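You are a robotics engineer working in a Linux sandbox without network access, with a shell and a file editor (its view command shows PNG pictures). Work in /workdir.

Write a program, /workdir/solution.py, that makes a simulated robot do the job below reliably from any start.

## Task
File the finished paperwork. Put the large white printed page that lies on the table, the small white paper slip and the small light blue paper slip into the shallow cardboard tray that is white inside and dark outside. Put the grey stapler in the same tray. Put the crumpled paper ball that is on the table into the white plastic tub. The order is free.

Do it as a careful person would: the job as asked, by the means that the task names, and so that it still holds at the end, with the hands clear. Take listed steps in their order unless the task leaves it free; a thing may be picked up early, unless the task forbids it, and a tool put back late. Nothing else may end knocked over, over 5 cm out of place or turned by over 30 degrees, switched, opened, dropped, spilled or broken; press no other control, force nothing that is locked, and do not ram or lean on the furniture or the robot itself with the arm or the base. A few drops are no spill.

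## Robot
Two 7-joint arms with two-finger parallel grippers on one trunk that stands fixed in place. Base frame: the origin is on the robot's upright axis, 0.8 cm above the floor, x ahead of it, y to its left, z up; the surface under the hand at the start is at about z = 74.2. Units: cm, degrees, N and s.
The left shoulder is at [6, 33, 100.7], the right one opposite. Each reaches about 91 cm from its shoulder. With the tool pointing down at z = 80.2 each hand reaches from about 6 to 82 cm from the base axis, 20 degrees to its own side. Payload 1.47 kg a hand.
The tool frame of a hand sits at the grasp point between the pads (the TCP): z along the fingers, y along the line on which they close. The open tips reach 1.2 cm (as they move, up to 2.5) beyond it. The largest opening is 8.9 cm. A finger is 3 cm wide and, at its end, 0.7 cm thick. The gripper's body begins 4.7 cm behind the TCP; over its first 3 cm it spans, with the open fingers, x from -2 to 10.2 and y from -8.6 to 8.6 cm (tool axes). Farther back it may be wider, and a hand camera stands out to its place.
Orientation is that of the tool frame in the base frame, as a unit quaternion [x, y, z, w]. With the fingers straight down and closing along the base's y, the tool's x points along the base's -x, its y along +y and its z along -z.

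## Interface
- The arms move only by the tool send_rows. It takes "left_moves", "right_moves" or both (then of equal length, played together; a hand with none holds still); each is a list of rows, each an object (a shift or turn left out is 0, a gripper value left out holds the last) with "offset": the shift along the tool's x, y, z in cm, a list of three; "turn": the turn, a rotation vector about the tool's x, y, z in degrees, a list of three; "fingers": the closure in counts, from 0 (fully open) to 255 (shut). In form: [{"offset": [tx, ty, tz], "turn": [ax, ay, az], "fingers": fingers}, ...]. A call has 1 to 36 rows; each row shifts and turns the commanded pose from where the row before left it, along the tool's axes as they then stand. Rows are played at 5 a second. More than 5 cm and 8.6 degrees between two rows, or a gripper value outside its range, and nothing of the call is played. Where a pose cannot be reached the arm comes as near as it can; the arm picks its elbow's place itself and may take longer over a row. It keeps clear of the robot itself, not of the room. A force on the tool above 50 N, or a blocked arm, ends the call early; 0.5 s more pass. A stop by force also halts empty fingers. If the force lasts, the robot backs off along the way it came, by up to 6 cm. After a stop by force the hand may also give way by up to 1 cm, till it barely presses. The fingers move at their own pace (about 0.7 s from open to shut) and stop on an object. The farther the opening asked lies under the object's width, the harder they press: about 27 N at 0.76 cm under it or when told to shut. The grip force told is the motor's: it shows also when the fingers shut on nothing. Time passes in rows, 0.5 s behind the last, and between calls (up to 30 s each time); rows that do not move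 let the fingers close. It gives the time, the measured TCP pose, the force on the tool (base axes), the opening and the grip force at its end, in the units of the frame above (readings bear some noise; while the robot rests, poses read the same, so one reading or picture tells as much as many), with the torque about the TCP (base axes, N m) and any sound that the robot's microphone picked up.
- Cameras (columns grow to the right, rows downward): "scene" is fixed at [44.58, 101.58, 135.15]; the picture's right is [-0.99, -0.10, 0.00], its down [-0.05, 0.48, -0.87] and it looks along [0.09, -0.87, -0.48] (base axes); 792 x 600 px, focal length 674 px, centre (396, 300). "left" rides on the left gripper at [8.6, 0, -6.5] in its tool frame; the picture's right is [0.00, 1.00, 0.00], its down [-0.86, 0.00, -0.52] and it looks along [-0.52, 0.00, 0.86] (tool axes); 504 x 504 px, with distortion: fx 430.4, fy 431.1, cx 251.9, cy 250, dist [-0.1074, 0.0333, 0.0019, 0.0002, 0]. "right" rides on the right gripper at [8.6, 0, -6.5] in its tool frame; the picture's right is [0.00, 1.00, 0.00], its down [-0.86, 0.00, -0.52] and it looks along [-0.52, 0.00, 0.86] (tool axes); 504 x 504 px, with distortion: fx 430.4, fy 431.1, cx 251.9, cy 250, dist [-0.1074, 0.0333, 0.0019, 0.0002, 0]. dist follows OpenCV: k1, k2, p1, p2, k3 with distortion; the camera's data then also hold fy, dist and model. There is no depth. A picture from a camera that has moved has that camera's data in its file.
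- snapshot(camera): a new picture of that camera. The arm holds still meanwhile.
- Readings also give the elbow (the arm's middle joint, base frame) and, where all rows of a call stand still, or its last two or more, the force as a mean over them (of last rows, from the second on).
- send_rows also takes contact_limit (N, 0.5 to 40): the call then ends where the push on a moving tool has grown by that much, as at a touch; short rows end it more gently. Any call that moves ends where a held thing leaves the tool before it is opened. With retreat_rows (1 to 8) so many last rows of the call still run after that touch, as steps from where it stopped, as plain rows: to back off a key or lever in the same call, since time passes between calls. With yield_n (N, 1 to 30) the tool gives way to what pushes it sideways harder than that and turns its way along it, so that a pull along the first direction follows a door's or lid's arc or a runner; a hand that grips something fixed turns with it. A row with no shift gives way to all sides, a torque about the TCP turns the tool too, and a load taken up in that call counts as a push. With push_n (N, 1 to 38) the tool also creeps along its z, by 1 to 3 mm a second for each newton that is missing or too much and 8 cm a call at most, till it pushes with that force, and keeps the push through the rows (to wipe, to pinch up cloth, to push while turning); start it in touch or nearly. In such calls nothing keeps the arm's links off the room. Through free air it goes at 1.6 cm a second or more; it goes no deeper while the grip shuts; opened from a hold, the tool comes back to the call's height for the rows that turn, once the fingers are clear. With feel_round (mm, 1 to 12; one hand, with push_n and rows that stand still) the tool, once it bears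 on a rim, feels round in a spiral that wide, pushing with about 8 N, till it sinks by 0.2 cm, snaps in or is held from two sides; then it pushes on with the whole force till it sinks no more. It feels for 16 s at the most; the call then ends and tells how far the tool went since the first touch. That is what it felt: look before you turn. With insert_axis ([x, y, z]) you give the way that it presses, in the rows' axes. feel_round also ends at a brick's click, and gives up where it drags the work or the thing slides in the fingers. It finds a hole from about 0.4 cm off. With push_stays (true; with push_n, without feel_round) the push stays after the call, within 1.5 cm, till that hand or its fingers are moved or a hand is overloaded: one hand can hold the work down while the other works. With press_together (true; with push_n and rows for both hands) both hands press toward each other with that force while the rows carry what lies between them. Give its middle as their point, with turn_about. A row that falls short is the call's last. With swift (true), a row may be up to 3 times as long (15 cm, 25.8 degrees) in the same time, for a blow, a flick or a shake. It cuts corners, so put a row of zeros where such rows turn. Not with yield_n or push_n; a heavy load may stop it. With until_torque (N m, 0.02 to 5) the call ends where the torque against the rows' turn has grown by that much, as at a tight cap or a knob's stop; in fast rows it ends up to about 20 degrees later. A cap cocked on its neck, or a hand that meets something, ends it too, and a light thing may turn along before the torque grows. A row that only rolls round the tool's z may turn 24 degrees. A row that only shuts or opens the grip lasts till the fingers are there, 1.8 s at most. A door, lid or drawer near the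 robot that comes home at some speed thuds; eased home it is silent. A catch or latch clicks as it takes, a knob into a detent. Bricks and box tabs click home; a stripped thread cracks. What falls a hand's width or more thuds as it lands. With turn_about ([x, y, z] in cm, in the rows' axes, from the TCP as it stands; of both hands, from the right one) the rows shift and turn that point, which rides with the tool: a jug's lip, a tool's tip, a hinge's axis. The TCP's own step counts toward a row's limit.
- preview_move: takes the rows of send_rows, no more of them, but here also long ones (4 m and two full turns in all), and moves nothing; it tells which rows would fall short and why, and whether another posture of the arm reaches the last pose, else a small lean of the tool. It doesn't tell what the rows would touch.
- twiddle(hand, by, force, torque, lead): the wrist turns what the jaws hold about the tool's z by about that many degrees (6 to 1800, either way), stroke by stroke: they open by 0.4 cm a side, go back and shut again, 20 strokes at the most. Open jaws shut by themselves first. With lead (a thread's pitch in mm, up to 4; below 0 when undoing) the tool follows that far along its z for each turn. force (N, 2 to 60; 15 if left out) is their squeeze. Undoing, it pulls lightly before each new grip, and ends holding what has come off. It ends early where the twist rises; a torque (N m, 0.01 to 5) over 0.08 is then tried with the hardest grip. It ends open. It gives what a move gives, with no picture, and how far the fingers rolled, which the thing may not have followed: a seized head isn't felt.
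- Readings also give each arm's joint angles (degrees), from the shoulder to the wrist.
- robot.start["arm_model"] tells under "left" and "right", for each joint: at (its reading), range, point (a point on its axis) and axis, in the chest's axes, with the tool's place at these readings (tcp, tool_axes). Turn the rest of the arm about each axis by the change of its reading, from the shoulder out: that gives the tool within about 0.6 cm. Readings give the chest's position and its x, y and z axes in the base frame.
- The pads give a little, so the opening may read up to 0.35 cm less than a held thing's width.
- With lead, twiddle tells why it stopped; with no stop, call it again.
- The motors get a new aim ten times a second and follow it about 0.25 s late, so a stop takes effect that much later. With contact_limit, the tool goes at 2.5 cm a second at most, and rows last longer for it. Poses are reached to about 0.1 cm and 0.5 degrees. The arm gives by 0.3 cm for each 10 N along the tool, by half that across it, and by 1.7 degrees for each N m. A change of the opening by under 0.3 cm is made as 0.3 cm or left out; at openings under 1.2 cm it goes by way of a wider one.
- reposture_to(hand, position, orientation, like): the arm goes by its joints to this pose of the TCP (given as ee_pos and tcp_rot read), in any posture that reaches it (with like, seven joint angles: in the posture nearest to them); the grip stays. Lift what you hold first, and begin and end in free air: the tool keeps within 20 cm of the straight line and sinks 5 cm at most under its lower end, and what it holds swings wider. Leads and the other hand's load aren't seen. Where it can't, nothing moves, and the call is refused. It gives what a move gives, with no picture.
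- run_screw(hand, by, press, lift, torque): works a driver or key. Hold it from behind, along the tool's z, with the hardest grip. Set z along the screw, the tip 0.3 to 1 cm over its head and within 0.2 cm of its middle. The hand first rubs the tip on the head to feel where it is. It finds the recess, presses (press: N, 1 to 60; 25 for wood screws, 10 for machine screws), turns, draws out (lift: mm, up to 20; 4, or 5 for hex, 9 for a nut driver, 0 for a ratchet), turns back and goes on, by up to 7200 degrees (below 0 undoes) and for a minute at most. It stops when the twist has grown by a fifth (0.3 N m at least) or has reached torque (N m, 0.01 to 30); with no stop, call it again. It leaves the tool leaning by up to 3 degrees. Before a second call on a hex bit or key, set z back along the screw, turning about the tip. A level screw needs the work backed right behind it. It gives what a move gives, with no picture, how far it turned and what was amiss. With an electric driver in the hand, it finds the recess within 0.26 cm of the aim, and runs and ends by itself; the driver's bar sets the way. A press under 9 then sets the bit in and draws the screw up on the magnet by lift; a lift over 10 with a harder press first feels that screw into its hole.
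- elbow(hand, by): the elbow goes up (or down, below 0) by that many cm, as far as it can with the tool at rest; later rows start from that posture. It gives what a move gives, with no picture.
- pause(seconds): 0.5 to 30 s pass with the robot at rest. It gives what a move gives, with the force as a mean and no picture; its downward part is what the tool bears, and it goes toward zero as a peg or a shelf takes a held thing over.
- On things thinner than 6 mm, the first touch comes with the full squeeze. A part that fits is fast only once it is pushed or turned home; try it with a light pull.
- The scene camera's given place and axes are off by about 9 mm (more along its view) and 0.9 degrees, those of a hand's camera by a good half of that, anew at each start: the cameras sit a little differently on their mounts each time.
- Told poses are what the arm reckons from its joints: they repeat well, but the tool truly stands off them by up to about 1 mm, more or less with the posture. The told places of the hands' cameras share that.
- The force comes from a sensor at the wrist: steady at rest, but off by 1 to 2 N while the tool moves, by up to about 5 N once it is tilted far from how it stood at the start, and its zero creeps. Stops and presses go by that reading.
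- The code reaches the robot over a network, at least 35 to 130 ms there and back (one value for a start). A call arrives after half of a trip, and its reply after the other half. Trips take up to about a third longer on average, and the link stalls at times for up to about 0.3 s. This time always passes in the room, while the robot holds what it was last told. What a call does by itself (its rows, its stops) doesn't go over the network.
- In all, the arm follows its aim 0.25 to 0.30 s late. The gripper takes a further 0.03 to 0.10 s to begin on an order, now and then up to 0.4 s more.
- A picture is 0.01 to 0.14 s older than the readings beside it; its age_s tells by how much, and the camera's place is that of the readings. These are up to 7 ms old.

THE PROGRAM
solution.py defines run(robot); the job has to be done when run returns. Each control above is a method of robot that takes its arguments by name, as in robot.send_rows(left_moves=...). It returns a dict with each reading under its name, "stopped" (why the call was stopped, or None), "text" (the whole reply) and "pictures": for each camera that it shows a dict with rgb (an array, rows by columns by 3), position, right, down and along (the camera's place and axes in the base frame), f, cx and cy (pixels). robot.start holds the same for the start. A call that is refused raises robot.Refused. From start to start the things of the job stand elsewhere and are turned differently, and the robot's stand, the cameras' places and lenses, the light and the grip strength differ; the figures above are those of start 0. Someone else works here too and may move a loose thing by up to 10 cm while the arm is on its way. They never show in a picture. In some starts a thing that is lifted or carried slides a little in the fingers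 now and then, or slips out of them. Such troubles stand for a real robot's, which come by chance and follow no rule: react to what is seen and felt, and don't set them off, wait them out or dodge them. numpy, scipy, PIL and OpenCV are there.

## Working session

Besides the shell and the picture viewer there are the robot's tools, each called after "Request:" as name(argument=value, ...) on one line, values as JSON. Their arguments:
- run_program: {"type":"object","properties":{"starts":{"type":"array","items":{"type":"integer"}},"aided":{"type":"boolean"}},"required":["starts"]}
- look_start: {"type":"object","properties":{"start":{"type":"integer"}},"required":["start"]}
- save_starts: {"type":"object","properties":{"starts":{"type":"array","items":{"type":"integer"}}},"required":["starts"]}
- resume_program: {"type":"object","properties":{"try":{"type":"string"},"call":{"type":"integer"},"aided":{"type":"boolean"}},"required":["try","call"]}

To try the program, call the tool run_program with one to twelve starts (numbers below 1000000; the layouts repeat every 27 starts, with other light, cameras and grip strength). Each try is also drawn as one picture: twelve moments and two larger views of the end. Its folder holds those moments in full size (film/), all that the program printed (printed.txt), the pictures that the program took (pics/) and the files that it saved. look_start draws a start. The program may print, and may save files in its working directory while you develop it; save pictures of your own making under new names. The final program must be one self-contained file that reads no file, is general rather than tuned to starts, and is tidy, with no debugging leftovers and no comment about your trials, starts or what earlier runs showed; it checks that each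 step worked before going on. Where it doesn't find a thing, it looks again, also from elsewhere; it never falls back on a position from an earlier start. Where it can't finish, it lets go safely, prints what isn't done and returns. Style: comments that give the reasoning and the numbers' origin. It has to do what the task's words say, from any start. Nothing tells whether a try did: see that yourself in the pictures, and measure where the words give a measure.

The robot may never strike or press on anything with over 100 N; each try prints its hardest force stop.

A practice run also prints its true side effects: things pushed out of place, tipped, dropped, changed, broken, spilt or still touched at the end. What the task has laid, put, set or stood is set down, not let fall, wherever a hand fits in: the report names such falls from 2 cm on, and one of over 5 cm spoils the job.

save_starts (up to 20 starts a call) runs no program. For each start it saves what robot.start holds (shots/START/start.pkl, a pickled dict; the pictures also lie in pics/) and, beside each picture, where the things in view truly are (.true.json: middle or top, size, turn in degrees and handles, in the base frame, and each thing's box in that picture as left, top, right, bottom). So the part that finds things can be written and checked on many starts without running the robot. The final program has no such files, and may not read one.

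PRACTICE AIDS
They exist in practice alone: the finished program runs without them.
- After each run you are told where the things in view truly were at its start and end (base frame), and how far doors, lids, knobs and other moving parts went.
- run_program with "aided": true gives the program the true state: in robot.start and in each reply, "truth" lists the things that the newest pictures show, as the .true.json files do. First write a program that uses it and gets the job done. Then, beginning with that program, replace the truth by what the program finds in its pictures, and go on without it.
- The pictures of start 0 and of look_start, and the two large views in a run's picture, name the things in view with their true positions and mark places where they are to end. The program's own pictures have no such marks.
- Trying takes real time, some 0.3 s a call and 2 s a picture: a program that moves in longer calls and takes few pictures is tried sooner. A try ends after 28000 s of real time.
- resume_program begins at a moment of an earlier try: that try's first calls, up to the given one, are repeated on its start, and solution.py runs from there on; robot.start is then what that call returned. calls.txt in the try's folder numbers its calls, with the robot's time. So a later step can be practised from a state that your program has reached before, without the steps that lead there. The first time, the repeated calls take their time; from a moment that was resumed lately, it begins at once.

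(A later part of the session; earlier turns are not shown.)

```bash
cd /workdir/dev && wc -l p*.py && cat p1_arm.py p2_view.py
```

```text
  190 p1_arm.py
  105 p2_view.py
  155 p3_find.py
   59 p4_plan.py
  393 p5_job.py
  902 total
from collections import namedtuple
from itertools import combinations, product

import cv2
import numpy as np
from scipy import ndimage
from scipy.optimize import least_squares
from scipy.spatial.transform import Rotation as Rot

UP = np.array([0.0, 0.0, 1.0])
OPEN = 8.9


class Trouble(Exception):
    """A step did not work out; the caller looks again and may retry."""


# --------------------------------------------------------------------------- geometry

def unit(degrees):
    return np.array([np.cos(np.radians(degrees)), np.sin(np.radians(degrees))])


def bearing(v):
    return float(np.degrees(np.arctan2(v[1], v[0])))


def wrap(degrees, period=360):
    return (degrees + period / 2) % period - period / 2


def turned(points, degrees):
    """Points (2D or 3D) turned about the upright axis."""
    c, s = unit(degrees)
    out = np.array(points, float)
    out[..., :2] = out[..., :2] @ np.array([[c, s], [-s, c]])
    return out


def at(xy, z):
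    return np.array([xy[0], xy[1], z], float)


def attitude(heading, lean=(0, 0)):
    """Tool orientation: fingers down with the camera toward `heading`, then tipped so that
    the fingers point toward the horizontal vector `lean` by its length in degrees."""
    tip = Rot.from_rotvec([lean[1], -lean[0], 0], degrees=True)
    return tip * Rot.from_euler("xz", [180, heading], degrees=True)


def heading_and_lean(rot):
    """The inverse of attitude()."""
    z = rot.apply(UP)
    lean = unit(bearing(z)) * np.degrees(np.arccos(np.clip(-z[2], -1, 1)))
    tip = Rot.from_rotvec([lean[1], -lean[0], 0], degrees=True)
    return bearing((tip.inv() * rot).apply([1, 0, 0])), lean


def tip_reach(width):
    """How far the fingertips stand beyond the TCP; they swing out as the jaws close."""
    return float(np.interp(width, [0, 3, 4.5, 6, 7.5, OPEN], [2.5, 2.5, 2.35, 2.1, 1.7, 1.2]))


# --------------------------------------------------------------------------- arms

class Arm:
    """One arm, driven by absolute poses. A waypoint is (position, orientation, opening);
    entries that are None or left out keep their last value."""

    def __init__(self, robot, side):
        self.robot, self.side = robot, side
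        self.model = robot.start["arm_model"][side]
        self.chest = np.array(robot.start["chest position"])
        self.shoulder = self.chest + self.model["point"][0]
        self.shut = False
        self.note(robot.start)

    def note(self, reply):
        self.pos = np.array(reply[self.side + "_ee_pos"], float)
        self.rot = Rot.from_quat(reply[self.side + "_tcp_rot"])
        self.width = reply[self.side + "_gripper_width"]
        self.force = np.array(reply[self.side + "_wrist_force"])
        self.joints = np.array(reply[self.side + "_joint angles"])
        print('  ',self.side,reply['clock'],self.pos,np.round(np.hstack(heading_and_lean(self.rot))),self.width,self.force,self.joints.round(),np.round(reply[self.side+'_elbow']),reply['stopped'] or '',reply.get('sound',''))  #DBG
        return reply["stopped"]

    def rows(self, way, step, turn):
        pos, rot, rows = self.pos, self.rot, []
        for point in way:
            goal, goal_rot, width = (*point, None, None)[:3]
            shift = np.zeros(3) if goal is None else goal - pos
            twist = np.zeros(3) if goal_rot is None else (rot.inv() * goal_rot).as_rotvec(degrees=True)
            n = max(1, int(np.ceil(max(np.linalg.norm(shift) / step, np.linalg.norm(twist) / turn))))
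            for _ in range(n):
                rows.append({"offset": rot.inv().apply(shift / n).tolist(), "turn": (twist / n).tolist()})
                if width is not None:
                    rows[-1]["fingers"] = int(round(255 * (1 - np.clip(width / OPEN, 0, 1))))
                rot = rot * Rot.from_rotvec(twist / n, degrees=True)
            pos = pos + shift
        return rows, pos

    def send(self, *way, step=4.0, turn=8.0, **options):
        """Plays the waypoints. Returns why the call was stopped (or None) and the miss in cm."""
        rows, goal = self.rows(way, step, turn)
        self.shut = rows[-1].get("fingers", 255 * self.shut) == 255
        for i in range(0, len(rows), 36):
            stopped = self.note(self.robot.send_rows(**{self.side + "_moves": rows[i:i + 36]}, **options))
            if stopped:
                break
        return stopped, self.pos - goal

    def move(self, *way, **options):
        """Like send(), for moves that have to arrive."""
        stopped, miss = self.send(*way, **options)
        if stopped or np.linalg.norm(miss) > 1.0:
            raise Trouble(stopped or f"the {self.side} hand fell short by {np.linalg.norm(miss):.1f} cm")

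    def arc(self, goal, rot, width=None, step=4.0, turn=7.5):
        """Waypoints round the shoulder: a straight line could run into the arm's own column.
        The camera's heading is counted from 'outward', as the last joint ends at 'inward'."""
        def polar(pos, rot):
            out = (pos - self.shoulder)[:2]
            heading, lean = heading_and_lean(rot)
            a = bearing(out)
            return np.array([a, np.linalg.norm(out), pos[2], wrap(heading - a), *turned(lean, -a)])

        def pose(v):
            pos = at(self.shoulder[:2] + v[1] * unit(v[0]), v[2])
            return pos, attitude(v[0] + v[3], turned(v[4:], v[0])), width

        first, last = polar(self.pos, self.rot), polar(goal, rot)
        fine = [pose(v) for v in np.linspace(first, last, 21)]
        pace = max(max(np.linalg.norm(b[0] - a[0]) / step, np.degrees((a[1].inv() * b[1]).magnitude()) / turn)
                   for a, b in zip(fine, fine[1:]))
        return [pose(v) for v in np.linspace(first, last, int(20.5 * pace) + 2)[1:]]

    def forward(self, joints):
        m, rot, shift = self.model, np.eye(3), np.zeros(3)
        for axis, point, change in zip(m["axis"], m["point"], np.radians(joints - m["at"])):
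            step = cv2.Rodrigues(np.array(axis) * change)[0]
            shift = shift + rot @ (point - step @ point)
            rot = rot @ step
        return self.chest + shift + rot @ m["tcp"], rot @ np.transpose(m["tool_axes"])

    def posture(self, goal, rot):
        """The joint angles for a pose with the elbow on top (third joint at zero), where it is
        far from all furniture; None if that is out of reach or near the end of a joint."""
        def error(joints):
            pos, axes = self.forward(joints)
            return np.r_[pos - goal, 20 * (axes - rot.as_matrix()).ravel(), joints[2]]

        sign = self.model["axis"][0][2]
        out = bearing(goal - self.shoulder)
        guess = [sign * out, 0, 0, 110, 0, 60, -sign * wrap(heading_and_lean(rot)[0] - out)]
        fit = least_squares(error, guess, max_nfev=25)
        low, high = np.transpose(self.model["range"])
        return fit.x if fit.cost < 0.005 and np.all((low + 4 < fit.x) & (fit.x < high - 4)) else None

    def first_easy(self, poses):
        """The first of the poses that is in reach without stretching the elbow or straightening
        the wrist (there the arm swings about)."""
        for pose in poses:
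            joints = self.posture(*pose[:2])
            if joints is not None and joints[3] > 50 and joints[5] > 12:
                return pose
        raise Trouble(f"a place is out of the {self.side} hand's reach")

    def travel(self, goal, rot, width=None):
        """Takes the empty hand to a pose in free air, and the elbow back on top if it has wandered."""
        stopped, miss = self.send(*self.arc(goal, rot, width))
        if stopped:
            raise Trouble(stopped)
        if np.linalg.norm(miss) > 0.5 or abs(self.joints[2]) > 25 or self.joints[5] < 0:
            like = self.posture(goal, rot)
            self.note(self.robot.reposture_to(hand=self.side, position=goal.tolist(),
                                              orientation=rot.as_quat().tolist(),
                                              like=(self.joints if like is None else like).tolist()))

    def grip(self, width):
        self.send((None, None, width), (None,))

    def holds(self):
        """Shut on nothing, the opening reads 0; on a sheet of paper 0.16 cm."""
        return self.shut and self.width > 0.07

    def outward(self, xy):
        return bearing(xy[:2] - self.shoulder[:2])

    def stretch(self, xy):
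        return np.linalg.norm(xy[..., :2] - self.shoulder[:2], axis=-1)

# --------------------------------------------------------------------------- pictures

class View:
    """A picture of a hand camera. `mount` is that camera's correction (shift in cm and turn in
    degrees, in its own axes); all its pictures share the array, so one calibration serves all."""

    def __init__(self, picture, mount):
        self.picture, self.mount = picture, mount
        self.rgb = np.asarray(picture["rgb"], np.float32)
        # In the logarithm, an edge is as strong in shadow as in light.
        self.light = np.log(self.rgb.mean(2) + 10)
        self.lens = np.array([[picture["f"], 0, picture["cx"]], [0, picture["fy"], picture["cy"]], [0, 0, 1]])
        self.dist = np.array(picture["dist"], float)
        self.clear = np.zeros(self.light.shape, np.float32)
        # The outline leaves out the lower corners, which the open fingers hide.
        free = [(2, 2), (501, 2), (501, 325), (400, 315), (375, 345), (385, 501), (119, 501), (129, 345),
                (104, 315), (2, 325)]
        cv2.fillPoly(self.clear, [np.array(free)], 1)

    def pose(self):
        axes = np.column_stack([self.picture[k] for k in ("right", "down", "along")])
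        return (self.picture["position"] + axes @ self.mount[:3],
                axes @ cv2.Rodrigues(np.radians(self.mount[3:]))[0])

    def project(self, points):
        origin, axes = self.pose()
        p = (points - origin) @ axes
        x, y = (p[..., i] / np.maximum(p[..., 2], 0.01) for i in (0, 1))
        k1, k2, p1, p2, k3 = self.dist
        r = np.minimum(x * x + y * y, 1.5)
        gain = 1 + r * (k1 + r * (k2 + r * k3)) + 2 * np.clip(p1 * y + p2 * x, -0.1, 0.1)
        return np.stack([x * gain + p2 * r, y * gain + p1 * r], -1) @ self.lens[:2, :2] + self.lens[:2, 2]

    def ground(self, pixels, z):
        """Where the rays of these pixels meet the level z."""
        origin, axes = self.pose()
        flat = cv2.undistortPoints(pixels.reshape(-1, 1, 2), self.lens, self.dist)[:, 0]
        rays = flat @ axes[:, :2].T + axes[:, 2]
        return (origin + rays * (z - origin[2]) / rays[:, 2:])[:, :2]

    def sample(self, points, *layers):
        """The layers' values at a 2D array of points."""
        pixels = np.clip(self.project(points), -9, 999).astype(np.float32)
        return [cv2.remap(layer, pixels, None, cv2.INTER_LINEAR, borderMode=cv2.BORDER_REPLICATE)
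                for layer in layers]


def level_grid(low, high, z, cell):
    x, y = np.meshgrid(np.arange(low[0], high[0], cell), np.arange(low[1], high[1], cell), indexing="ij")
    return np.stack([x, y, np.full_like(x, z)], -1)


# The part of the table that the hands can reach.
DESK = np.array([[15.0, -95.0], [98.0, 62.0]])


def calibrate(views, mounts, z):
    """Corrects the mounts so that print and wood grain lie at the same place in all pictures.
    Returns the table's height, of which z is a guess."""
    cell, half, play = 0.14, 14, 20
    grid = level_grid(*DESK, z, cell)
    maps = []
    for view in views:
        light, clear = view.sample(grid, view.light, view.clear)
        grain = cv2.GaussianBlur(light, (0, 0), 1.0) - cv2.GaussianBlur(light, (0, 0), 4.0)
        maps.append((view, grain, cv2.erode(np.uint8(clear), np.ones((2 * half + 9,) * 2), borderValue=0)))
    pairs = []
    for (a, grain_a, clear_a), (b, grain_b, clear_b) in combinations(maps, 2):
        corners = cv2.goodFeaturesToTrack(grain_a, 60, 0.002, 22, mask=clear_a & clear_b, blockSize=9)
        padded, found = np.pad(grain_b, half + play), []
        for j, i in [] if corners is None else corners[:, 0].astype(int):
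            size = 2 * (half + play) + 1
            fit = cv2.matchTemplate(padded[i:i + size, j:j + size],
                                    grain_a[i - half:i + half + 1, j - half:j + half + 1], cv2.TM_CCOEFF_NORMED)
            u, v = np.unravel_index(fit.argmax(), fit.shape)
            near = np.argwhere(fit > fit.max() - 0.08)
            if fit.max() > 0.7 and np.abs(near - (u, v)).max() < 5 and 0 < min(u, v) and max(u, v) < 2 * play:
                peak = (u + summit(fit[u - 1:u + 2, v]), v + summit(fit[u, v - 1:v + 2]))
                found.append((grid[i, j], grid[i, j] + at(np.subtract(peak, play) * cell, 0)))
        if len(found) > 3:
            found = np.array(found)
            pairs.append((a, a.project(found[:, 0]), b, b.project(found[:, 1])))

    def error(v, tolerance):
        for k, mount in enumerate(mounts):
            mount[:] = v[6 * k:6 * k + 6]
        gaps = np.vstack([a.ground(pa, v[-1]) - b.ground(pb, v[-1]) for a, pa, b, pb in pairs] + [np.zeros(2)])
        # Saturated, so that matches on things above the table don't count. The mounts are
        # known to about 0.5 cm and 0.5 degrees.
        gaps /= np.hypot(tolerance, np.linalg.norm(gaps, axis=1, keepdims=True))
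        return np.r_[gaps.ravel(), v[:-1] / 0.5, (v[-1] - z) / 2]

    v = np.r_[np.concatenate(mounts), z]
    for tolerance in (1.0, 0.4, 0.15, 0.08):
        v = least_squares(error, v, args=(tolerance,), max_nfev=15).x
    error(v, 1.0)
    calibrate.dbg = (len(pairs), np.linalg.norm(np.vstack([a.ground(pa, v[-1]) - b.ground(pb, v[-1]) for a, pa, b, pb in pairs]),axis=1))  #DBG
    return v[-1]


def summit(three):
    """The peak of a parabola through three values, counted from the middle one."""
    a, b, c = three
    return 0.5 * (a - c) / np.minimum(a - 2 * b + c, -1e-6)
```

```bash
cd /workdir/dev && cat p3_find.py p4_plan.py
```

```text
# --------------------------------------------------------------------------- finding things

# The things are lighter than the table. Seen from above, each outline is a rounded rectangle:
# length, width, corner radius, its height over the table, that of the thing's top, and how far
# the real outline may stray (cm); then the range of log(blue / red) of its face. Sizes were measured in
# rectified pictures; the ranges allow for the bluish light and the cameras' colour casts, and
# keep out the yellow pad and the ink pad, which are as large as a slip.
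Shape = namedtuple("Shape", "length width corner height top rough blue")
SHAPES = {
    "tray": Shape(41.0, 25.0, 0, 4.6, 4.9, 0.55, (0.0, 0.8)),
    "tub": Shape(27.0, 17.0, 3.8, 10.0, 10.0, 0.25, (-0.15, 0.6)),
    "page": Shape(35.6, 21.6, 0, 0.05, 0.3, 0.3, (0.0, 0.7)),
    "slip": Shape(10.5, 7.4, 0, 0.05, 0.1, 0.2, (-0.12, 0.9)),
    "stapler": Shape(11.1, 2.6, 0, 4.5, 5.4, 0.3, (0.05, 0.7)),
    "ball": Shape(4.7, 4.7, 2.35, 2.1, 4.6, 0.55, (-0.05, 0.6)),
}


class Thing:
    """A thing at a place; yaw is the direction of its long side."""

    def __init__(self, name, xy, yaw, score=0.0):
        self.name, self.shape = name, SHAPES[name]
        self.xy, self.yaw, self.score = np.array(xy, float), float(yaw), score

    def outline(self, count):
        """Evenly spaced points of the outline, and their outward normals."""
        s = self.shape
        normals = unit(np.arange(4)[:, None] * 90 + np.linspace(0, 90, 10)).reshape(2, -1).T
        corners = np.repeat([[1, 1], [-1, 1], [-1, -1], [1, -1]], 10, 0)
        ring = np.hstack([corners * (np.array([s.length, s.width]) / 2 - s.corner) + s.corner * normals, normals])
        ring = np.vstack([ring, ring[0]])
        run = np.r_[0, np.cumsum(np.linalg.norm(np.diff(ring[:, :2], axis=0), axis=1))]
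        ring = np.column_stack([np.interp((np.arange(count) + 0.5) * run[-1] / count, run, c) for c in ring.T])
        return self.xy + turned(ring[:, :2], self.yaw), turned(ring[:, 2:], self.yaw)

    def distance(self, points):
        """How far points lie outside the outline, seen from above (below 0 inside)."""
        s = self.shape
        q = np.abs(turned(points[..., :2] - self.xy, -self.yaw)) - (s.length / 2, s.width / 2) + s.corner
        return np.linalg.norm(np.maximum(q, 0), axis=-1) + np.minimum(q.max(-1), 0) - s.corner

    def face(self, z, inset):
        """A grid of points over the thing."""
        half = np.array([self.shape.length, self.shape.width]) / 2 - inset
        return turned(level_grid(-half, half, z, 0.12), self.yaw) + at(self.xy, 0)


def guesses(view, name, table):
    """Rough places of a thing: where many of its outline's points lie on edges that face their way."""
    shape, cell = SHAPES[name], 0.3
    z = table + shape.height
    seen = view.ground(np.array([[0.0, 0], [0, 503], [503, 0], [503, 503]]), z)
    low, high = np.maximum(seen.min(0), DESK[0] - 5), np.minimum(seen.max(0), DESK[1])
    if (high - low).min() < 10:
        return []
    grid = level_grid(low, high, z, cell)
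    light, clear = view.sample(grid, cv2.GaussianBlur(view.light, (0, 0), 1.2), view.clear)
    slope = np.array(np.gradient(cv2.GaussianBlur(light, (0, 0), 0.7)))
    slope /= np.hypot(np.hypot(*slope), 0.06)
    radius = np.hypot(shape.length, shape.width) / 2
    pad = int(radius / cell) + 2
    # What is out of sight counts for a little, so that half-seen things are guessed too.
    edges = [np.pad(np.where(clear > 0.5, np.maximum(-np.tensordot(unit(a), slope, 1), 0) ** 4, 0.25),
                    pad, constant_values=0.25).astype(np.float32) for a in range(0, 360, 15)]
    best, yaws = np.zeros(light.shape), np.zeros(light.shape)
    for yaw in [0] if shape.length == shape.width else np.arange(0, 180, 36 / radius):
        points, normals = Thing(name, (0, 0), yaw).outline(40)
        score = sum(edges[round(bearing(n) / 15) % 24][i:i + light.shape[0], j:j + light.shape[1]]
                    for (i, j), n in zip(np.round(points / cell).astype(int) + pad, normals)) / 40
        yaws[score > best] = yaw
        best = np.maximum(best, score)
    peaks = np.argwhere((best == ndimage.maximum_filter(best, 9)) & (best > 0.33))
    peaks = sorted(map(tuple, peaks), key=lambda p: -best[p])[:8]
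    return [Thing(name, grid[p][:2], yaws[p]) for p in peaks]


def trace(view, thing, table):
    """Fits a guess to the edges near it. Its score is the share of the outline that is
    confirmed by a step from light to dark."""
    shape, across = thing.shape, np.linspace(-0.9, 0.9, 37)
    for reach in (0.7, 0.4, 0.3):
        points, normals = thing.outline(96)
        probes = points[:, None] + across[:, None] * normals[:, None]
        probes = np.dstack([probes, np.full(probes.shape[:2], table + shape.height)])
        light, clear = view.sample(probes, view.light, view.clear)
        fall = -ndimage.gaussian_filter1d(light, 1.5, axis=1, order=1)
        k = np.clip((fall * np.exp(-(across / (reach + shape.rough)) ** 2)).argmax(1), 6, 30)
        rows = np.arange(len(k))
        offset = across[k] + 0.05 * np.clip(summit([fall[rows, k + d] for d in (-1, 0, 1)]), -1, 1)
        # The darkest spot outside counts: against the table's sheen, the tray shows just a dark line.
        step = (np.mean([light[rows, k - d] for d in range(3, 7)], 0)
                - np.min([light[rows, k + d] for d in range(1, 7)], 0))
        weight = np.clip((step - 0.1) / 0.35, 0, 1) * (clear[rows, k] > 0.5)
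        moves = np.column_stack([normals, np.sum(turned(points - thing.xy, 90) * normals, 1) * np.pi / 180])
        fix = np.zeros(3)
        for _ in range(5):
            w = weight / (1 + (2 * (offset - moves @ fix) / shape.rough) ** 2)
            fix = np.linalg.solve(moves.T * w @ moves + 1e-3 * np.eye(3), moves.T * w @ offset)
        # The four sides count alike, or any light bar would pass for the stapler.
        sides = np.array([round((bearing(n) - thing.yaw) / 90) % 4 for n in normals])
        score = np.mean(ndimage.mean(weight * (np.abs(offset - moves @ fix) < shape.rough), sides, range(4)))
        thing = Thing(thing.name, thing.xy + fix[:2], thing.yaw + fix[2], score)
    return thing


def spot(view, name, table):
    """All that looks like this kind of thing in one picture, the likeliest first."""
    found = []
    for thing in sorted((trace(view, g, table) for g in guesses(view, name, table)), key=lambda t: -t.score):
        if thing.score < 0.4 or any(other.distance(thing.xy) < 0 for other in found):
            continue
        rgb, clear = view.sample(thing.face(table + thing.shape.height, 0.7), view.rgb, view.clear)
        if clear.mean() > 0.3:
            red, _, blue = np.median(rgb[clear > 0.5], 0) + 1
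            low, high = thing.shape.blue
            if np.percentile(rgb[clear > 0.5, 1], 90) > 55 and low < np.log(blue / red) < high:
                found.append(thing)
    return found


def tray_floor(view, tray, table):
    """The middle of the tray's floor. One corner is torn open and shows as a dark notch; the two
    walls there sag outward, which shifts the rim's middle by (0.9, 0.3) cm toward it."""
    def notch(sign):
        probes = level_grid((-0.25, -0.25), (0.3, 0.3), table + tray.shape.height, 0.1)
        (corner, clear), (wall, _) = (view.sample(probes + at(tray.xy + sign * turned(p, tray.yaw), 0),
                                                  view.light, view.clear) for p in ((20.1, -12.0), (19.3, -11.0)))
        return (wall.mean() - corner.mean()) * clear.min()

    tray_floor.dbg = notch(1), notch(-1)  #DBG
    return tray.xy - np.clip((notch(1) - notch(-1)) / 0.25, -1, 1) * turned((0.9, -0.3), tray.yaw)


def table_edge(views, table, y):
    """The table's near edge, as its point at this y and the direction that leads onto the table:
    the longest straight line where the red of the wood begins (floor and seats are blue or black)."""
    cell = 0.15
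    grid = level_grid((5, y - 40), (50, y + 60), table, cell)
    rise, count = np.zeros((2, *grid.shape[:2]))
    for view in views:
        red, clear = view.sample(grid, np.log(view.rgb[..., 0] + 10), view.clear)
        rise += clear * np.tanh(ndimage.gaussian_filter(red, (1, 2), order=(1, 0)) / 0.12)
        count += clear
    rise = np.float32(rise / np.maximum(count, 1))
    slopes = np.arange(-0.3, 0.3, 0.002)
    sums = np.array([cv2.warpAffine(rise, np.array([[1, 0, 0], [-m, 1, m * 40 / cell]]), rise.shape[::-1]).sum(1)
                     for m in slopes])
    m, i = np.unravel_index(sums[:, 1:-1].argmax(), sums[:, 1:-1].shape)
    table_edge.dbg = sums.max()*cell, np.sort(np.where(np.abs(np.arange(sums.shape[1])-i)>8,sums.max(0),0))[-1]*cell  #DBG
    if sums.max() * cell < 40:
        raise Trouble("the table's edge was not found")
    return np.array([5 + (i + 1 + summit(sums[m, i:i + 3])) * cell, y]), bearing((1, -slopes[m]))


# --------------------------------------------------------------------------- planning

def hand_hull(width):
    """Points round fingers, knuckles, body, camera and the box opposite it, in the tool frame."""
    tip, half = tip_reach(width), width / 2
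    z = np.linspace(tip, -14, 12)
    levels = [-14, -9, tip - 7.5, tip - 4.5, tip]
    x = np.interp(z, levels, [3.7, 2.5, 2, 1.5, 1.5])
    y = np.interp(z, levels, [5.2, 5.2 + 0.5 * half, 5.5 + 0.7 * half, half + 1.3, half + 0.7])
    rings = [np.column_stack([i * x, j * y, z]) for i in (-1, 1) for j in (-1, -0.4, 0.4, 1)]
    boxes = [*product((6.8, 10.4), (-1.8, 1.8), (-4.4, -8.5)), *product((-4, -6), (-2, 2), (-8.8, -13))]
    return np.vstack(rings + [boxes])


def clearance(points, things):
    """How far points (z counted from the table) keep from the things that stand up."""
    gaps = [np.maximum(t.distance(points), points[..., 2] - t.shape.top) for t in things if t.shape.top > 1]
    return np.min(gaps + [np.full(points.shape[:-1], 99.0)], 0)


def plan_slide(paper, goal, things, hull, twists, allowed):
    """The cheapest way to slide a paper to the Thing `goal`, as rows of (x, y, twist).

    `goal.frame` is the direction onto the table; the paper never comes nearer to the edge than at
    the goal. `hull` is the hand, from the paper's middle. allowed(points, twist) tells where the
    arm can follow. The search runs on a 1 cm grid with one layer for each of the twists.
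    """
    start = turned(paper.xy - goal.xy, -goal.frame)
    low = np.floor([min(0, start[0] + 0.5), min(0, start[1]) - 10])
    grid = turned(level_grid(low, np.maximum(start, 0) + 12, 0, 1.0), goal.frame) + at(goal.xy, 0)
    rim = paper.outline(24)[0] - paper.xy
    cost, room = np.zeros((2, len(twists), *grid.shape[:2]))
    left = np.full(cost.shape, 1e9)
    for k, twist in enumerate(twists):
        sheet = Thing(paper.name, (0, 0), paper.yaw + twist)
        gap = clearance(grid[:, :, None] + turned(hull, twist), things).min(2)
        for thing in things:
            gap = np.minimum(gap, thing.distance(grid[:, :, None, :2] + turned(rim, twist)).min(2))
            gap = np.minimum(gap, sheet.distance(thing.outline(24)[0] - grid[:, :, None, :2]).min(2))
        room[k], cost[k] = gap, 2 * np.maximum(3 - gap, 0) ** 2 + 1000 * ~allowed(grid, twist)
        if abs(wrap(sheet.yaw - goal.yaw, 180)) < 1 or len(twists) == 1:
            left[k, int(-low[0]), int(-low[1])] = 0
    steps = np.linalg.norm(np.mgrid[-1:2, -1:2, -1:2], axis=0)
    steps[1, 1, 1] = 1e9
    for _ in range(sum(cost.shape)):
        left = np.minimum(left, cost + ndimage.grey_erosion(left, structure=-steps, mode="constant", cval=1e9))
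    left = np.pad(left, 1, constant_values=1e10)
    cells = [np.r_[np.abs(twists).argmin(), np.round(start - low)].astype(int)]
    while left[tuple(cells[-1] + 1)] > 0:
        k, i, j = cells[-1]
        cells.append(cells[-1] - 1 + np.unravel_index((left[k:k + 3, i:i + 3, j:j + 3] + steps).argmin(), steps.shape))
    # Tray and tub are narrower at the foot than their outlines, by 1 to 2 cm.
    if min(room[tuple(c)] for c in cells) < min(room[tuple(cells[0])], 0) - 1.5:
        raise Trouble(f"there is no free way for the {paper.name}")
    way = np.array([(*paper.xy, 0)] + [(*grid[i, j, :2], twists[k]) for k, i, j in cells[1:] or cells])
    way[1:-1] = (way[:-2] + way[1:-1] + way[2:]) / 3
    return way
```

```bash
cd /workdir/dev && sed -n 1,330p p5_job.py
```

```text
# --------------------------------------------------------------------------- the job

# Views that cover the desk from several sides: arm, aim, distance, heading, tilt.
SURVEY = [("right", (42, -14), 54, 100, 31), ("right", (35, -25), 38, 10, 0), ("right", (71, -12), 55, 5, 31),
          ("right", (69, -32), 55, -5, 31), ("right", (40, -54), 52, -90, 25), ("left", (42, 35), 54, 60, 31),
          ("left", (45, 15), 40, -20, 5), ("left", (48, 3), 50, -90, 31), ("left", (65, 18), 50, -15, 31)]
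HOVER = 13.0        # fingertips this high pass over the tub, the tallest thing within reach
STATION_Y = -57.0   # right of the robot's base plate (y > -45), the hand has room below the table's edge
OVERHANG = {"page": 3.9, "slip": 3.3}   # enough for a finger; the paper's middle stays well on the table


def edge_grip(tip, direction, tilt, width):
    """The waypoint for a hand that leans toward `direction` with one finger above the other,
    and has the inner edge of the lower fingertip at `tip`."""
    rot = attitude(direction - 90, tilt * unit(direction))
    return tip - rot.apply([0, width / 2, tip_reach(width)]), rot, width


def standing(xy, z, rot, width, depth):
    """The TCP of a hand whose lowest corner is at z, with the point `depth` beyond the TCP over xy."""
    return at(xy - rot.apply(depth * UP)[:2], z - rot.apply(hand_hull(width))[:, 2].min())


class Desk:
    def __init__(self, robot):
        self.robot = robot
        self.left, self.right = Arm(robot, "left"), Arm(robot, "right")
        self.mounts = {"left": np.zeros(6), "right": np.zeros(6)}
        self.arm = None
        self.table = 75.0   # a guess, till the first survey has measured it
        self.station = self.inward = None
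        self.taken_from = None
        self.things = []
        self.todo = ["ball", "page", "slip", "slip", "stapler"]

    # ------------------------------------------------------------------ looking

    def use(self, arm):
        """One arm works at a time; the other waits high up on its own side."""
        if arm is not self.arm:
            other = self.left if arm is self.right else self.right
            side = np.sign(other.shoulder[1])
            other.travel(np.array([38, 48 * side, 118]), attitude(25 * side), OPEN)
            self.arm = arm
        return arm

    def snap(self):
        side = self.arm.side
        return View(self.robot.snapshot(camera=side)["pictures"][side], self.mounts[side])

    def view_pose(self, xy, distance, heading, tilt):
        """Puts xy a little above the picture's middle, away from the fingers. That ray is
        upright when the tool tilts by 25 degrees."""
        rot = attitude(heading, tilt * unit(heading))
        return at(xy, self.table) - rot.apply(np.array([8.6, 0, -6.5]) + distance * np.array([-0.42, 0, 0.91])), rot

    def look(self, thing, distance, aside=0):
        """A picture from above; tray and page fit in only if they lie across it."""
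        arm = self.arm
        if arm.stretch(thing.xy) > 78 and thing.name != "tray":
            arm = self.use(min(self.left, self.right, key=lambda a: a.stretch(thing.xy)))
        heading = arm.outward(thing.xy)
        if thing.shape.length > 30:
            heading += wrap(thing.yaw + 90 - heading, 180)
        arm.travel(*arm.first_easy(self.view_pose(thing.xy, distance, heading + turn, tilt)
                                   for tilt in (25, 5, 45) for turn in (aside, 0, 90)), OPEN)
        return self.snap()

    def lies_free(self, seen, things):
        """Whether it is on the table, and not just a part of one of the other things."""
        return (seen.xy - self.station) @ unit(self.inward) > 0 and all(
            min(t.distance(seen.xy), seen.distance(t.xy)) > 0 for t in things)

    def survey(self):
        views = []
        for side, *aim in sorted(SURVEY, key=lambda v: self.arm is not getattr(self, v[0])):
            self.use(getattr(self, side)).travel(*self.view_pose(*aim), OPEN)
            views.append(self.snap())
        if self.station is None:
            self.table = calibrate(views, list(self.mounts.values()), self.table)
            self.station, self.inward = table_edge(views, self.table, STATION_Y)
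            print('table',self.table,self.station,self.inward,self.mounts,calibrate.dbg[0],np.median(calibrate.dbg[1]),table_edge.dbg)  #DBG
        found = [t for view in views for name in set(self.todo) | {"tray", "tub"}
                 for t in spot(view, name, self.table)]
        self.things, wanted = [], self.todo + ["tray", "tub"]
        # Large things are seldom whole in a picture, and seldom matched by chance: they get a bonus.
        for thing in sorted(found, key=lambda t: -t.score - t.shape.length / 200):
            if thing.name in wanted and thing.score > 0.5 and self.lies_free(thing, self.things):
                self.things.append(thing)
                wanted.remove(thing.name)
        print('survey',*[f'{t.name} {t.xy.round(1)} {t.yaw:.0f} {t.score:.2f};' for t in self.things])  #DBG

    def known(self, name):
        """The thing of this kind as last seen (of two slips, the one nearer the station)."""
        return min((t for t in self.things if t.name == name), default=None,
                   key=lambda t: np.linalg.norm(t.xy - self.station))

    def others(self, thing):
        return [t for t in self.things if t is not thing]

    def recognise(self, view, thing):
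        """Brings the thing's place up to date if the picture shows it. Where it is expected, half
        of its outline will do; elsewhere it takes two thirds."""
        for seen in spot(view, thing.name, self.table):
            print('   seen',seen.name,*seen.xy.round(2),round(seen.yaw,1),round(seen.score,2))  #DBG
            needed = 0.5 if np.linalg.norm(seen.xy - thing.xy) < 1.5 else 0.67
            if seen.score > needed and self.lies_free(seen, self.others(thing)):
                thing.xy, thing.yaw, thing.view = seen.xy, thing.yaw + wrap(seen.yaw - thing.yaw, 180), view
                return True
        return False

    def inspect(self, thing):
        """Looks at a thing from above; failing that, from higher up and from other sides."""
        near = 30 if thing.shape.length < 20 else 52
        return any(self.recognise(self.look(thing, *how), thing) for how in ((near, 0), (54, 70), (54, -70)))

    def find(self, name):
        for again in (False, True):
            if again or not self.things:
                self.survey()
            thing = self.known(name)
            if thing and self.inspect(thing):
                return thing
        raise Trouble(f"the {name} was not found")

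    def hover(self, thing, plan):
        """Goes over the place of work and looks once more, as someone may have moved the thing.
        plan(thing) gives the arm, its waypoint at the thing and anything else; the last plan is returned."""
        for _ in range(4):
            arm, (pos, rot, width), *rest = plan(thing)
            self.use(arm).travel(pos + HOVER * UP, rot, OPEN)
            before = Thing(thing.name, thing.xy, thing.yaw)
            if thing.name != "page" and not self.recognise(self.snap(), thing):
                if not self.inspect(thing):
                    raise Trouble(f"the {thing.name} is gone from its place")
                self.use(arm).travel(pos + HOVER * UP, rot)
            if np.abs(before.distance(thing.outline(16)[0])).max() < 0.7:
                return arm, (pos + at(thing.xy - before.xy, 0), rot, width), *rest
        raise Trouble(f"the {thing.name} doesn't stay in place")

    # ------------------------------------------------------------------ ball and stapler

    def plan_grip(self, thing):
        """The grip with the most room round the hand. The ball is taken with the camera's side
        raised, above stamp and pen pot; the stapler by its base, right down at the table."""
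        ball = thing.name == "ball"
        arm = self.left if ball else self.right
        out, width, grips = arm.outward(thing.xy), 8.0 if ball else 6.5, []
        for turn in np.arange(-105, 106, 15) if ball else [wrap(thing.yaw - out, 180)]:
            for tilt in (15, 30, 0) if ball else (0, 15):
                rot = attitude(out + turn, tilt * unit(out + turn))
                pos = standing(thing.xy, 0.6 if ball else 0.3, rot, 3.0, 1.2)
                room = clearance(pos + rot.apply(hand_hull(width)), self.others(thing)).min()
                grips.append((abs(turn) / 200 - min(room, 2.5), (pos + self.table * UP, rot, width)))
        return arm, arm.first_easy(grip for _, grip in sorted(grips, key=lambda g: g[0]))

    def pick(self, thing, height):
        arm, (pos, rot, width) = self.hover(thing, self.plan_grip)
        arm.move((pos + 6.5 * UP, rot, width), step=2)
        arm.move((pos,), step=0.5, contact_limit=6)
        arm.grip(0)
        self.taken_from = pos, rot
        if not 2 < arm.width < 6:
            raise Trouble(f"the fingers missed the {thing.name}")
        arm.move((pos + UP,), (pos + height * UP,), step=1.5)
        return pos, rot

    def carry(self, thing, pos, rot):
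        try:
            self.arm.move(*self.arm.arc(pos, rot, step=2.5, turn=5))
        finally:
            thing.xy = self.arm.pos[:2]
        if not self.arm.holds():
            raise Trouble(f"the {thing.name} slipped out")

    def set_down(self, thing, pos, rot):
        """The descent ends at a touch, in case the thing has slid down in the fingers."""
        arm, above = self.arm, at(pos, self.arm.pos[2])
        self.carry(thing, above, rot)
        arm.send((pos,), step=0.4, contact_limit=5)
        if arm.pos[2] > pos[2] + 2:
            raise Trouble(f"something is in the way of the {thing.name}")
        arm.grip(arm.width + 1.6)
        arm.move((at(pos, self.table + HOVER + 3),), step=1.5)

    def bin_ball(self):
        arm = self.use(self.left)
        tub, ball = self.find("tub"), self.find("ball")
        # The hand fits in the tub with the jaws along it. The more it leans, the farther the
        # camera stays from the rim, and the nearer the middle the ball may go.
        poses = []
        for tilt, back in ((8, 1.8), (0, 3.3)):
            for heading in sorted((tub.yaw + 90, tub.yaw - 90), key=lambda h: abs(wrap(h - arm.outward(tub.xy)))):
                rot = attitude(heading, tilt * unit(heading))
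                poses.append((standing(tub.xy - back * unit(heading), self.table + 1.1, rot, 3.0, 1.2), rot))
        pose = arm.first_easy(poses)
        self.pick(ball, HOVER)
        self.set_down(ball, *pose)
        return ball, tub

    def move_stapler(self, stapler, places, rise):
        """Sets it down, lengthwise from the table's edge, on the first of the places in reach."""
        pos, rot = self.pick(stapler, 8)
        turn = wrap(self.inward - stapler.yaw, 180)
        offset = turned(pos - at(stapler.xy, 0), turn)
        rot = Rot.from_euler("z", turn, degrees=True) * rot
        self.set_down(stapler, *self.arm.first_easy((at(xy, rise) + offset, rot) for xy in places))

    def in_tray(self, tray, across, along):
        """A place in the tray; `across` counts away from the robot, `along` to its left."""
        return tray_floor(tray.view, tray, self.table) + turned([across, along], wrap(tray.yaw + 90, 180))

    def file_stapler(self):
        self.use(self.right)
        tray, stapler = self.find("tray"), self.find("stapler")
        self.move_stapler(stapler, [self.in_tray(tray, across, -13) for across in (-1, -3, -4.5)], 0.45)
        return stapler, tray

    # ------------------------------------------------------------------ paper

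    def paper_goal(self, paper):
        """The page lies along the edge, as it has to pass the stapler; a slip lies across it."""
        page = paper.name == "page"
        depth = (paper.shape.width if page else paper.shape.length) / 2 - OVERHANG[paper.name]
        goal = Thing(paper.name, self.station + depth * unit(self.inward), self.inward + 90 * page)
        goal.frame = self.inward
        return goal

    def plan_stroke(self, paper):
        """One stroke of two fingertips that takes the paper toward the station."""
        goal, arm, tilt = self.paper_goal(paper), self.right, 0
        inward = unit(self.inward)
        twists = wrap(goal.yaw - paper.yaw, 15) + 15.0 * np.arange(-8, 9)
        if paper.name == "page":
            width, press, heading = 6.0, 5 * inward, self.inward
            twist = wrap(goal.yaw - paper.yaw, 180)
            twists = np.linspace(twist, 0, 1 + int(abs(twist) / 7))
        elif np.linalg.norm(paper.xy - goal.xy) < 8:
            width, press, heading = 3.0, 1.5 * inward, self.inward
        else:
            # A long stroke ends short of the edge, for a look before the slip goes out over it.
            # The camera stands out low enough to meet the tub, so it faces the other way.
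            width, press, heading = 3.0, np.zeros(2), self.inward - 70
            goal.xy += 5 * inward
        far = arm.stretch(paper.xy) > 67
        if far:
            arm, twists = min(self.left, self.right, key=lambda a: a.stretch(paper.xy)), np.zeros(1)
            if arm.stretch(paper.xy) > 67:
                # Each degree that the fingers lean outward adds 0.4 cm of reach.
                heading, tilt = arm.outward(paper.xy), min((arm.stretch(paper.xy) - 66) / 0.4, 45)
        rot = attitude(heading, tilt * unit(heading))
        hand = standing(press, 0, rot, width, tip_reach(width))

        def allowed(points, twist):
            out = points + turned(hand, twist) - arm.shoulder
            facing = np.abs(wrap(heading + twist - np.degrees(np.arctan2(out[..., 1], out[..., 0]))))
            return far | (facing < 130) & (np.abs(np.hypot(out[..., 0], out[..., 1]) - 46.5) < 22.5)

        hull = hand + rot.apply(hand_hull(width))
        way = plan_slide(paper, goal, self.others(paper), hull[hull[:, 2] < 11.5], twists, allowed)
        if far:
            way = way[:np.argmax(self.right.stretch(way) < 63) + 1]
        print('   way',way[::4].round(1).tolist(),way[-1])  #DBG
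        stroke = [(at(xy, self.table) + turned(hand, twist), Rot.from_euler("z", twist, degrees=True) * rot, width)
                  for *xy, twist in way]
        return arm, stroke[0], stroke[1:], way[-1]

    def slide_out(self, paper):
        """Paper can't be pinched off the table, so it is slid until it stands out over the edge."""
        for _ in range(6):
            goal = self.paper_goal(paper)
            miss = np.abs([*turned(paper.xy - goal.xy, -self.inward), wrap(paper.yaw - goal.yaw, 180)])
            if np.all(miss < (0.6, 2.5, 3 if paper.name == "page" else 8)):
                return
            arm, (pos, rot, width), stroke, end = self.hover(paper, self.plan_stroke)
            arm.move((pos + 3 * UP, rot, width), step=2.5)
            arm.move((pos + 0.5 * UP,), step=0.5, contact_limit=8)
            # Pads grip paper better than wood does; 4 N are clear of the force sensor's drift.
            arm.send(*[(None,)] * 5, push_n=4)
            sink = (arm.pos[2] - pos[2]) * UP
            print('   sink',sink[2])  #DBG
            try:
                arm.move(*[(p + sink, r) for p, r, _ in stroke], step=1.5, turn=5.1, push_n=4)
            finally:
                paper.xy, paper.yaw = end[:2] + (arm.pos - stroke[-1][0])[:2], paper.yaw + end[2]
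            arm.move((arm.pos + 1.5 * UP,), (arm.pos + HOVER * UP,))
            if not (paper.name == "slip" and self.recognise(self.snap(), paper) or self.inspect(paper)):
                raise Trouble(f"the {paper.name} did not follow the fingers")
        raise Trouble(f"the {paper.name} could not be brought to the table's edge")

    def scoop(self, paper):
        """Passes one finger under the paper's free end and takes it by its faces. Returns how far
        the paper's middle lies beyond the fingertips."""
        arm, page = self.use(self.right), paper.name == "page"
        middle, along = turned(paper.xy - self.station, -self.inward)
        out = (paper.shape.width if page else paper.shape.length) / 2 - middle

        def tip(inward, height, width, tilt=58):
            """At 58 degrees the wrist stays well above the seats behind the table."""
            xy = self.station + turned([inward, along], self.inward)
            return edge_grip(at(xy, self.table + height), self.inward, tilt, width)

        arm.travel(*tip(-out - 1.2, 12, 5))
        arm.move(tip(-out - 1.2, 2, 5), step=2.5)
        # The finger dives along its own length, so its face doesn't lift the paper on the way.
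        arm.move(tip(-out - 1.2, -0.6, 5), tip(-0.7, -0.6 - 0.62 * (out + 0.3), 5), tip(-0.7, 0.8, 5), step=0.8)
        arm.send(*[tip(-0.7, 0.8, width) for width in (4.3, 3.6, 2.9, 2.2, 1.5, 0, 0, 0)])
        self.taken_from = tip(5, 1.5, 0)[:2]
        if not arm.holds():
            raise Trouble(f"the fingers missed the {paper.name}")
        # The page folds like a tent unless it hangs straight down.
        lift = [(4, 10, 0, 30), (12, 17, 0, 5), (14, 25, 0, 0)] if page else [(4, 14, 0)]
        arm.move(*[tip(*point) for point in lift], step=1.5, turn=4)
        return middle + 0.9

    def file_page(self):
        arm = self.use(self.right)
        page = self.find("page")
        self.slide_out(page)
        tray = self.find("tray")
        middle = self.scoop(page)
        hang = middle + page.shape.width / 2

        def tip(across, height, tilt, width=0):
            return edge_grip(at(self.in_tray(tray, across, 0), self.table + 0.3 + height),
                             wrap(tray.yaw + 90, 180), tilt, width)

        print('   floor',self.in_tray(tray,0,0),tray_floor.dbg)  #DBG
```

```bash
cd /workdir/dev && sed -n 331,800p p5_job.py; cat quiet.py build.sh log.sh ed.py
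```

```text
        self.carry(page, *tip(-8, hang + 7, 0)[:2])
        # Lowered on its edge, the page would crumple. Instead it is drawn back over the near rim
        # (12.5 cm from the middle), which bends it forward, and then fed in as down a chute.
        way = [(-8.5, hang + 1.5, 0), (-13.5, hang + 1, 0), (-17.5, 18, 10), (-21.5, 15, 20), (-23, 11.8, 25),
               (-20, 10, 25), (-16, 9, 25), (-11, 7, 25), (-middle, 2.5, 22)]
        arm.move(*[tip(*point) for point in way], step=1, turn=3)
        arm.grip(2.5)
        arm.move(tip(-middle - 4, 6.5, 22, 2.5), step=0.7)
        arm.move(tip(-middle - 6, HOVER + 2, 15, 2.5))
        return page, tray

    def file_slip(self):
        slip = self.find("slip")
        self.slide_out(slip)
        arm = self.use(self.right)
        tray = self.find("tray")
        self.scoop(slip)
        along = 6 if self.todo.count("slip") == 2 else -6

        def tip(across, back, height, width=0):
            return edge_grip(at(self.in_tray(tray, across, along - back), self.table + 0.3 + height),
                             wrap(tray.yaw + 90, 180) + 90, 45, width)

        across = arm.first_easy((*tip(a, 0, 14), a) for a in (0, -2.5, -5))[-1]
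        self.carry(slip, *tip(across, -2, 14)[:2])
        arm.move(tip(across, -2, 5), tip(across, 0, 1.6), step=1)
        arm.grip(2.0)
        arm.move(tip(across, 4, 4.5, 2.0), step=0.7)
        arm.move(tip(across, 6, HOVER + 2, 2.0))
        return slip, tray

    # ------------------------------------------------------------------ the whole

    def let_go(self):
        """After trouble: what is held goes back to where it came from, and the hand rises clear."""
        arm = self.arm
        if arm.holds():
            pos, rot = self.taken_from
            arm.send((at(arm.pos, max(arm.pos[2], pos[2] + HOVER)),), step=1.5)
            arm.send(*arm.arc(at(pos, arm.pos[2]), rot, step=2.5, turn=5))
            arm.send((pos,), step=0.5, contact_limit=5)
        arm.grip(arm.width + 1.6)
        arm.send((arm.pos - arm.rot.apply(5 * UP),), step=1)
        arm.send((at(arm.pos, max(arm.pos[2], self.table + HOVER + 3)),))

    def work(self):
        steps = {"ball": self.bin_ball, "page": self.file_page, "slip": self.file_slip, "stapler": self.file_stapler}
        for name in list(self.todo):
            for _ in range(3):
                print('=====',name)  #DBG
                try:
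                    thing, box = steps[name]()
                    self.things.remove(thing)
                    self.todo.remove(name)
                    self.find(box.name)
                    break
                except (Trouble, self.robot.Refused) as trouble:
                    print(f"Trouble with the {name}: {trouble}")
                    self.let_go()


def run(robot):
    Desk(robot).work()
import builtins
def print(*a):
    with open('dbg.txt','a') as f: builtins.print(*a,file=f)
cd /workdir
cat dev/quiet.py dev/p1_arm.py dev/p2_view.py dev/p3_find.py dev/p4_plan.py dev/p5_job.py $1 > solution.py
python3 -m py_compile solution.py
# usage: log.sh run from to
sed -n "$2,$3p" /workdir/runs/$1/dbg.txt | sed -E 's/\. / /g; s/\.\]/]/g; s/ +/ /g; s/\[ /[/g; s/left /L /; s/right /R /; s/\[[^]]*\] ([^[]*)$/ \1/' | cut -c1-${4:-170}
def sub(f,*pairs):
    f='/workdir/dev/'+f
    s=open(f).read()
    for a,b in pairs:
        if isinstance(a,tuple):
            i=s.index(a[0]); j=s.index(a[1],i) if a[1] else len(s); s=s[:i]+b+s[j:]
        else:
            assert s.count(a)==1,(a,s.count(a)); s=s.replace(a,b)
    open(f,'w').write(s)
```

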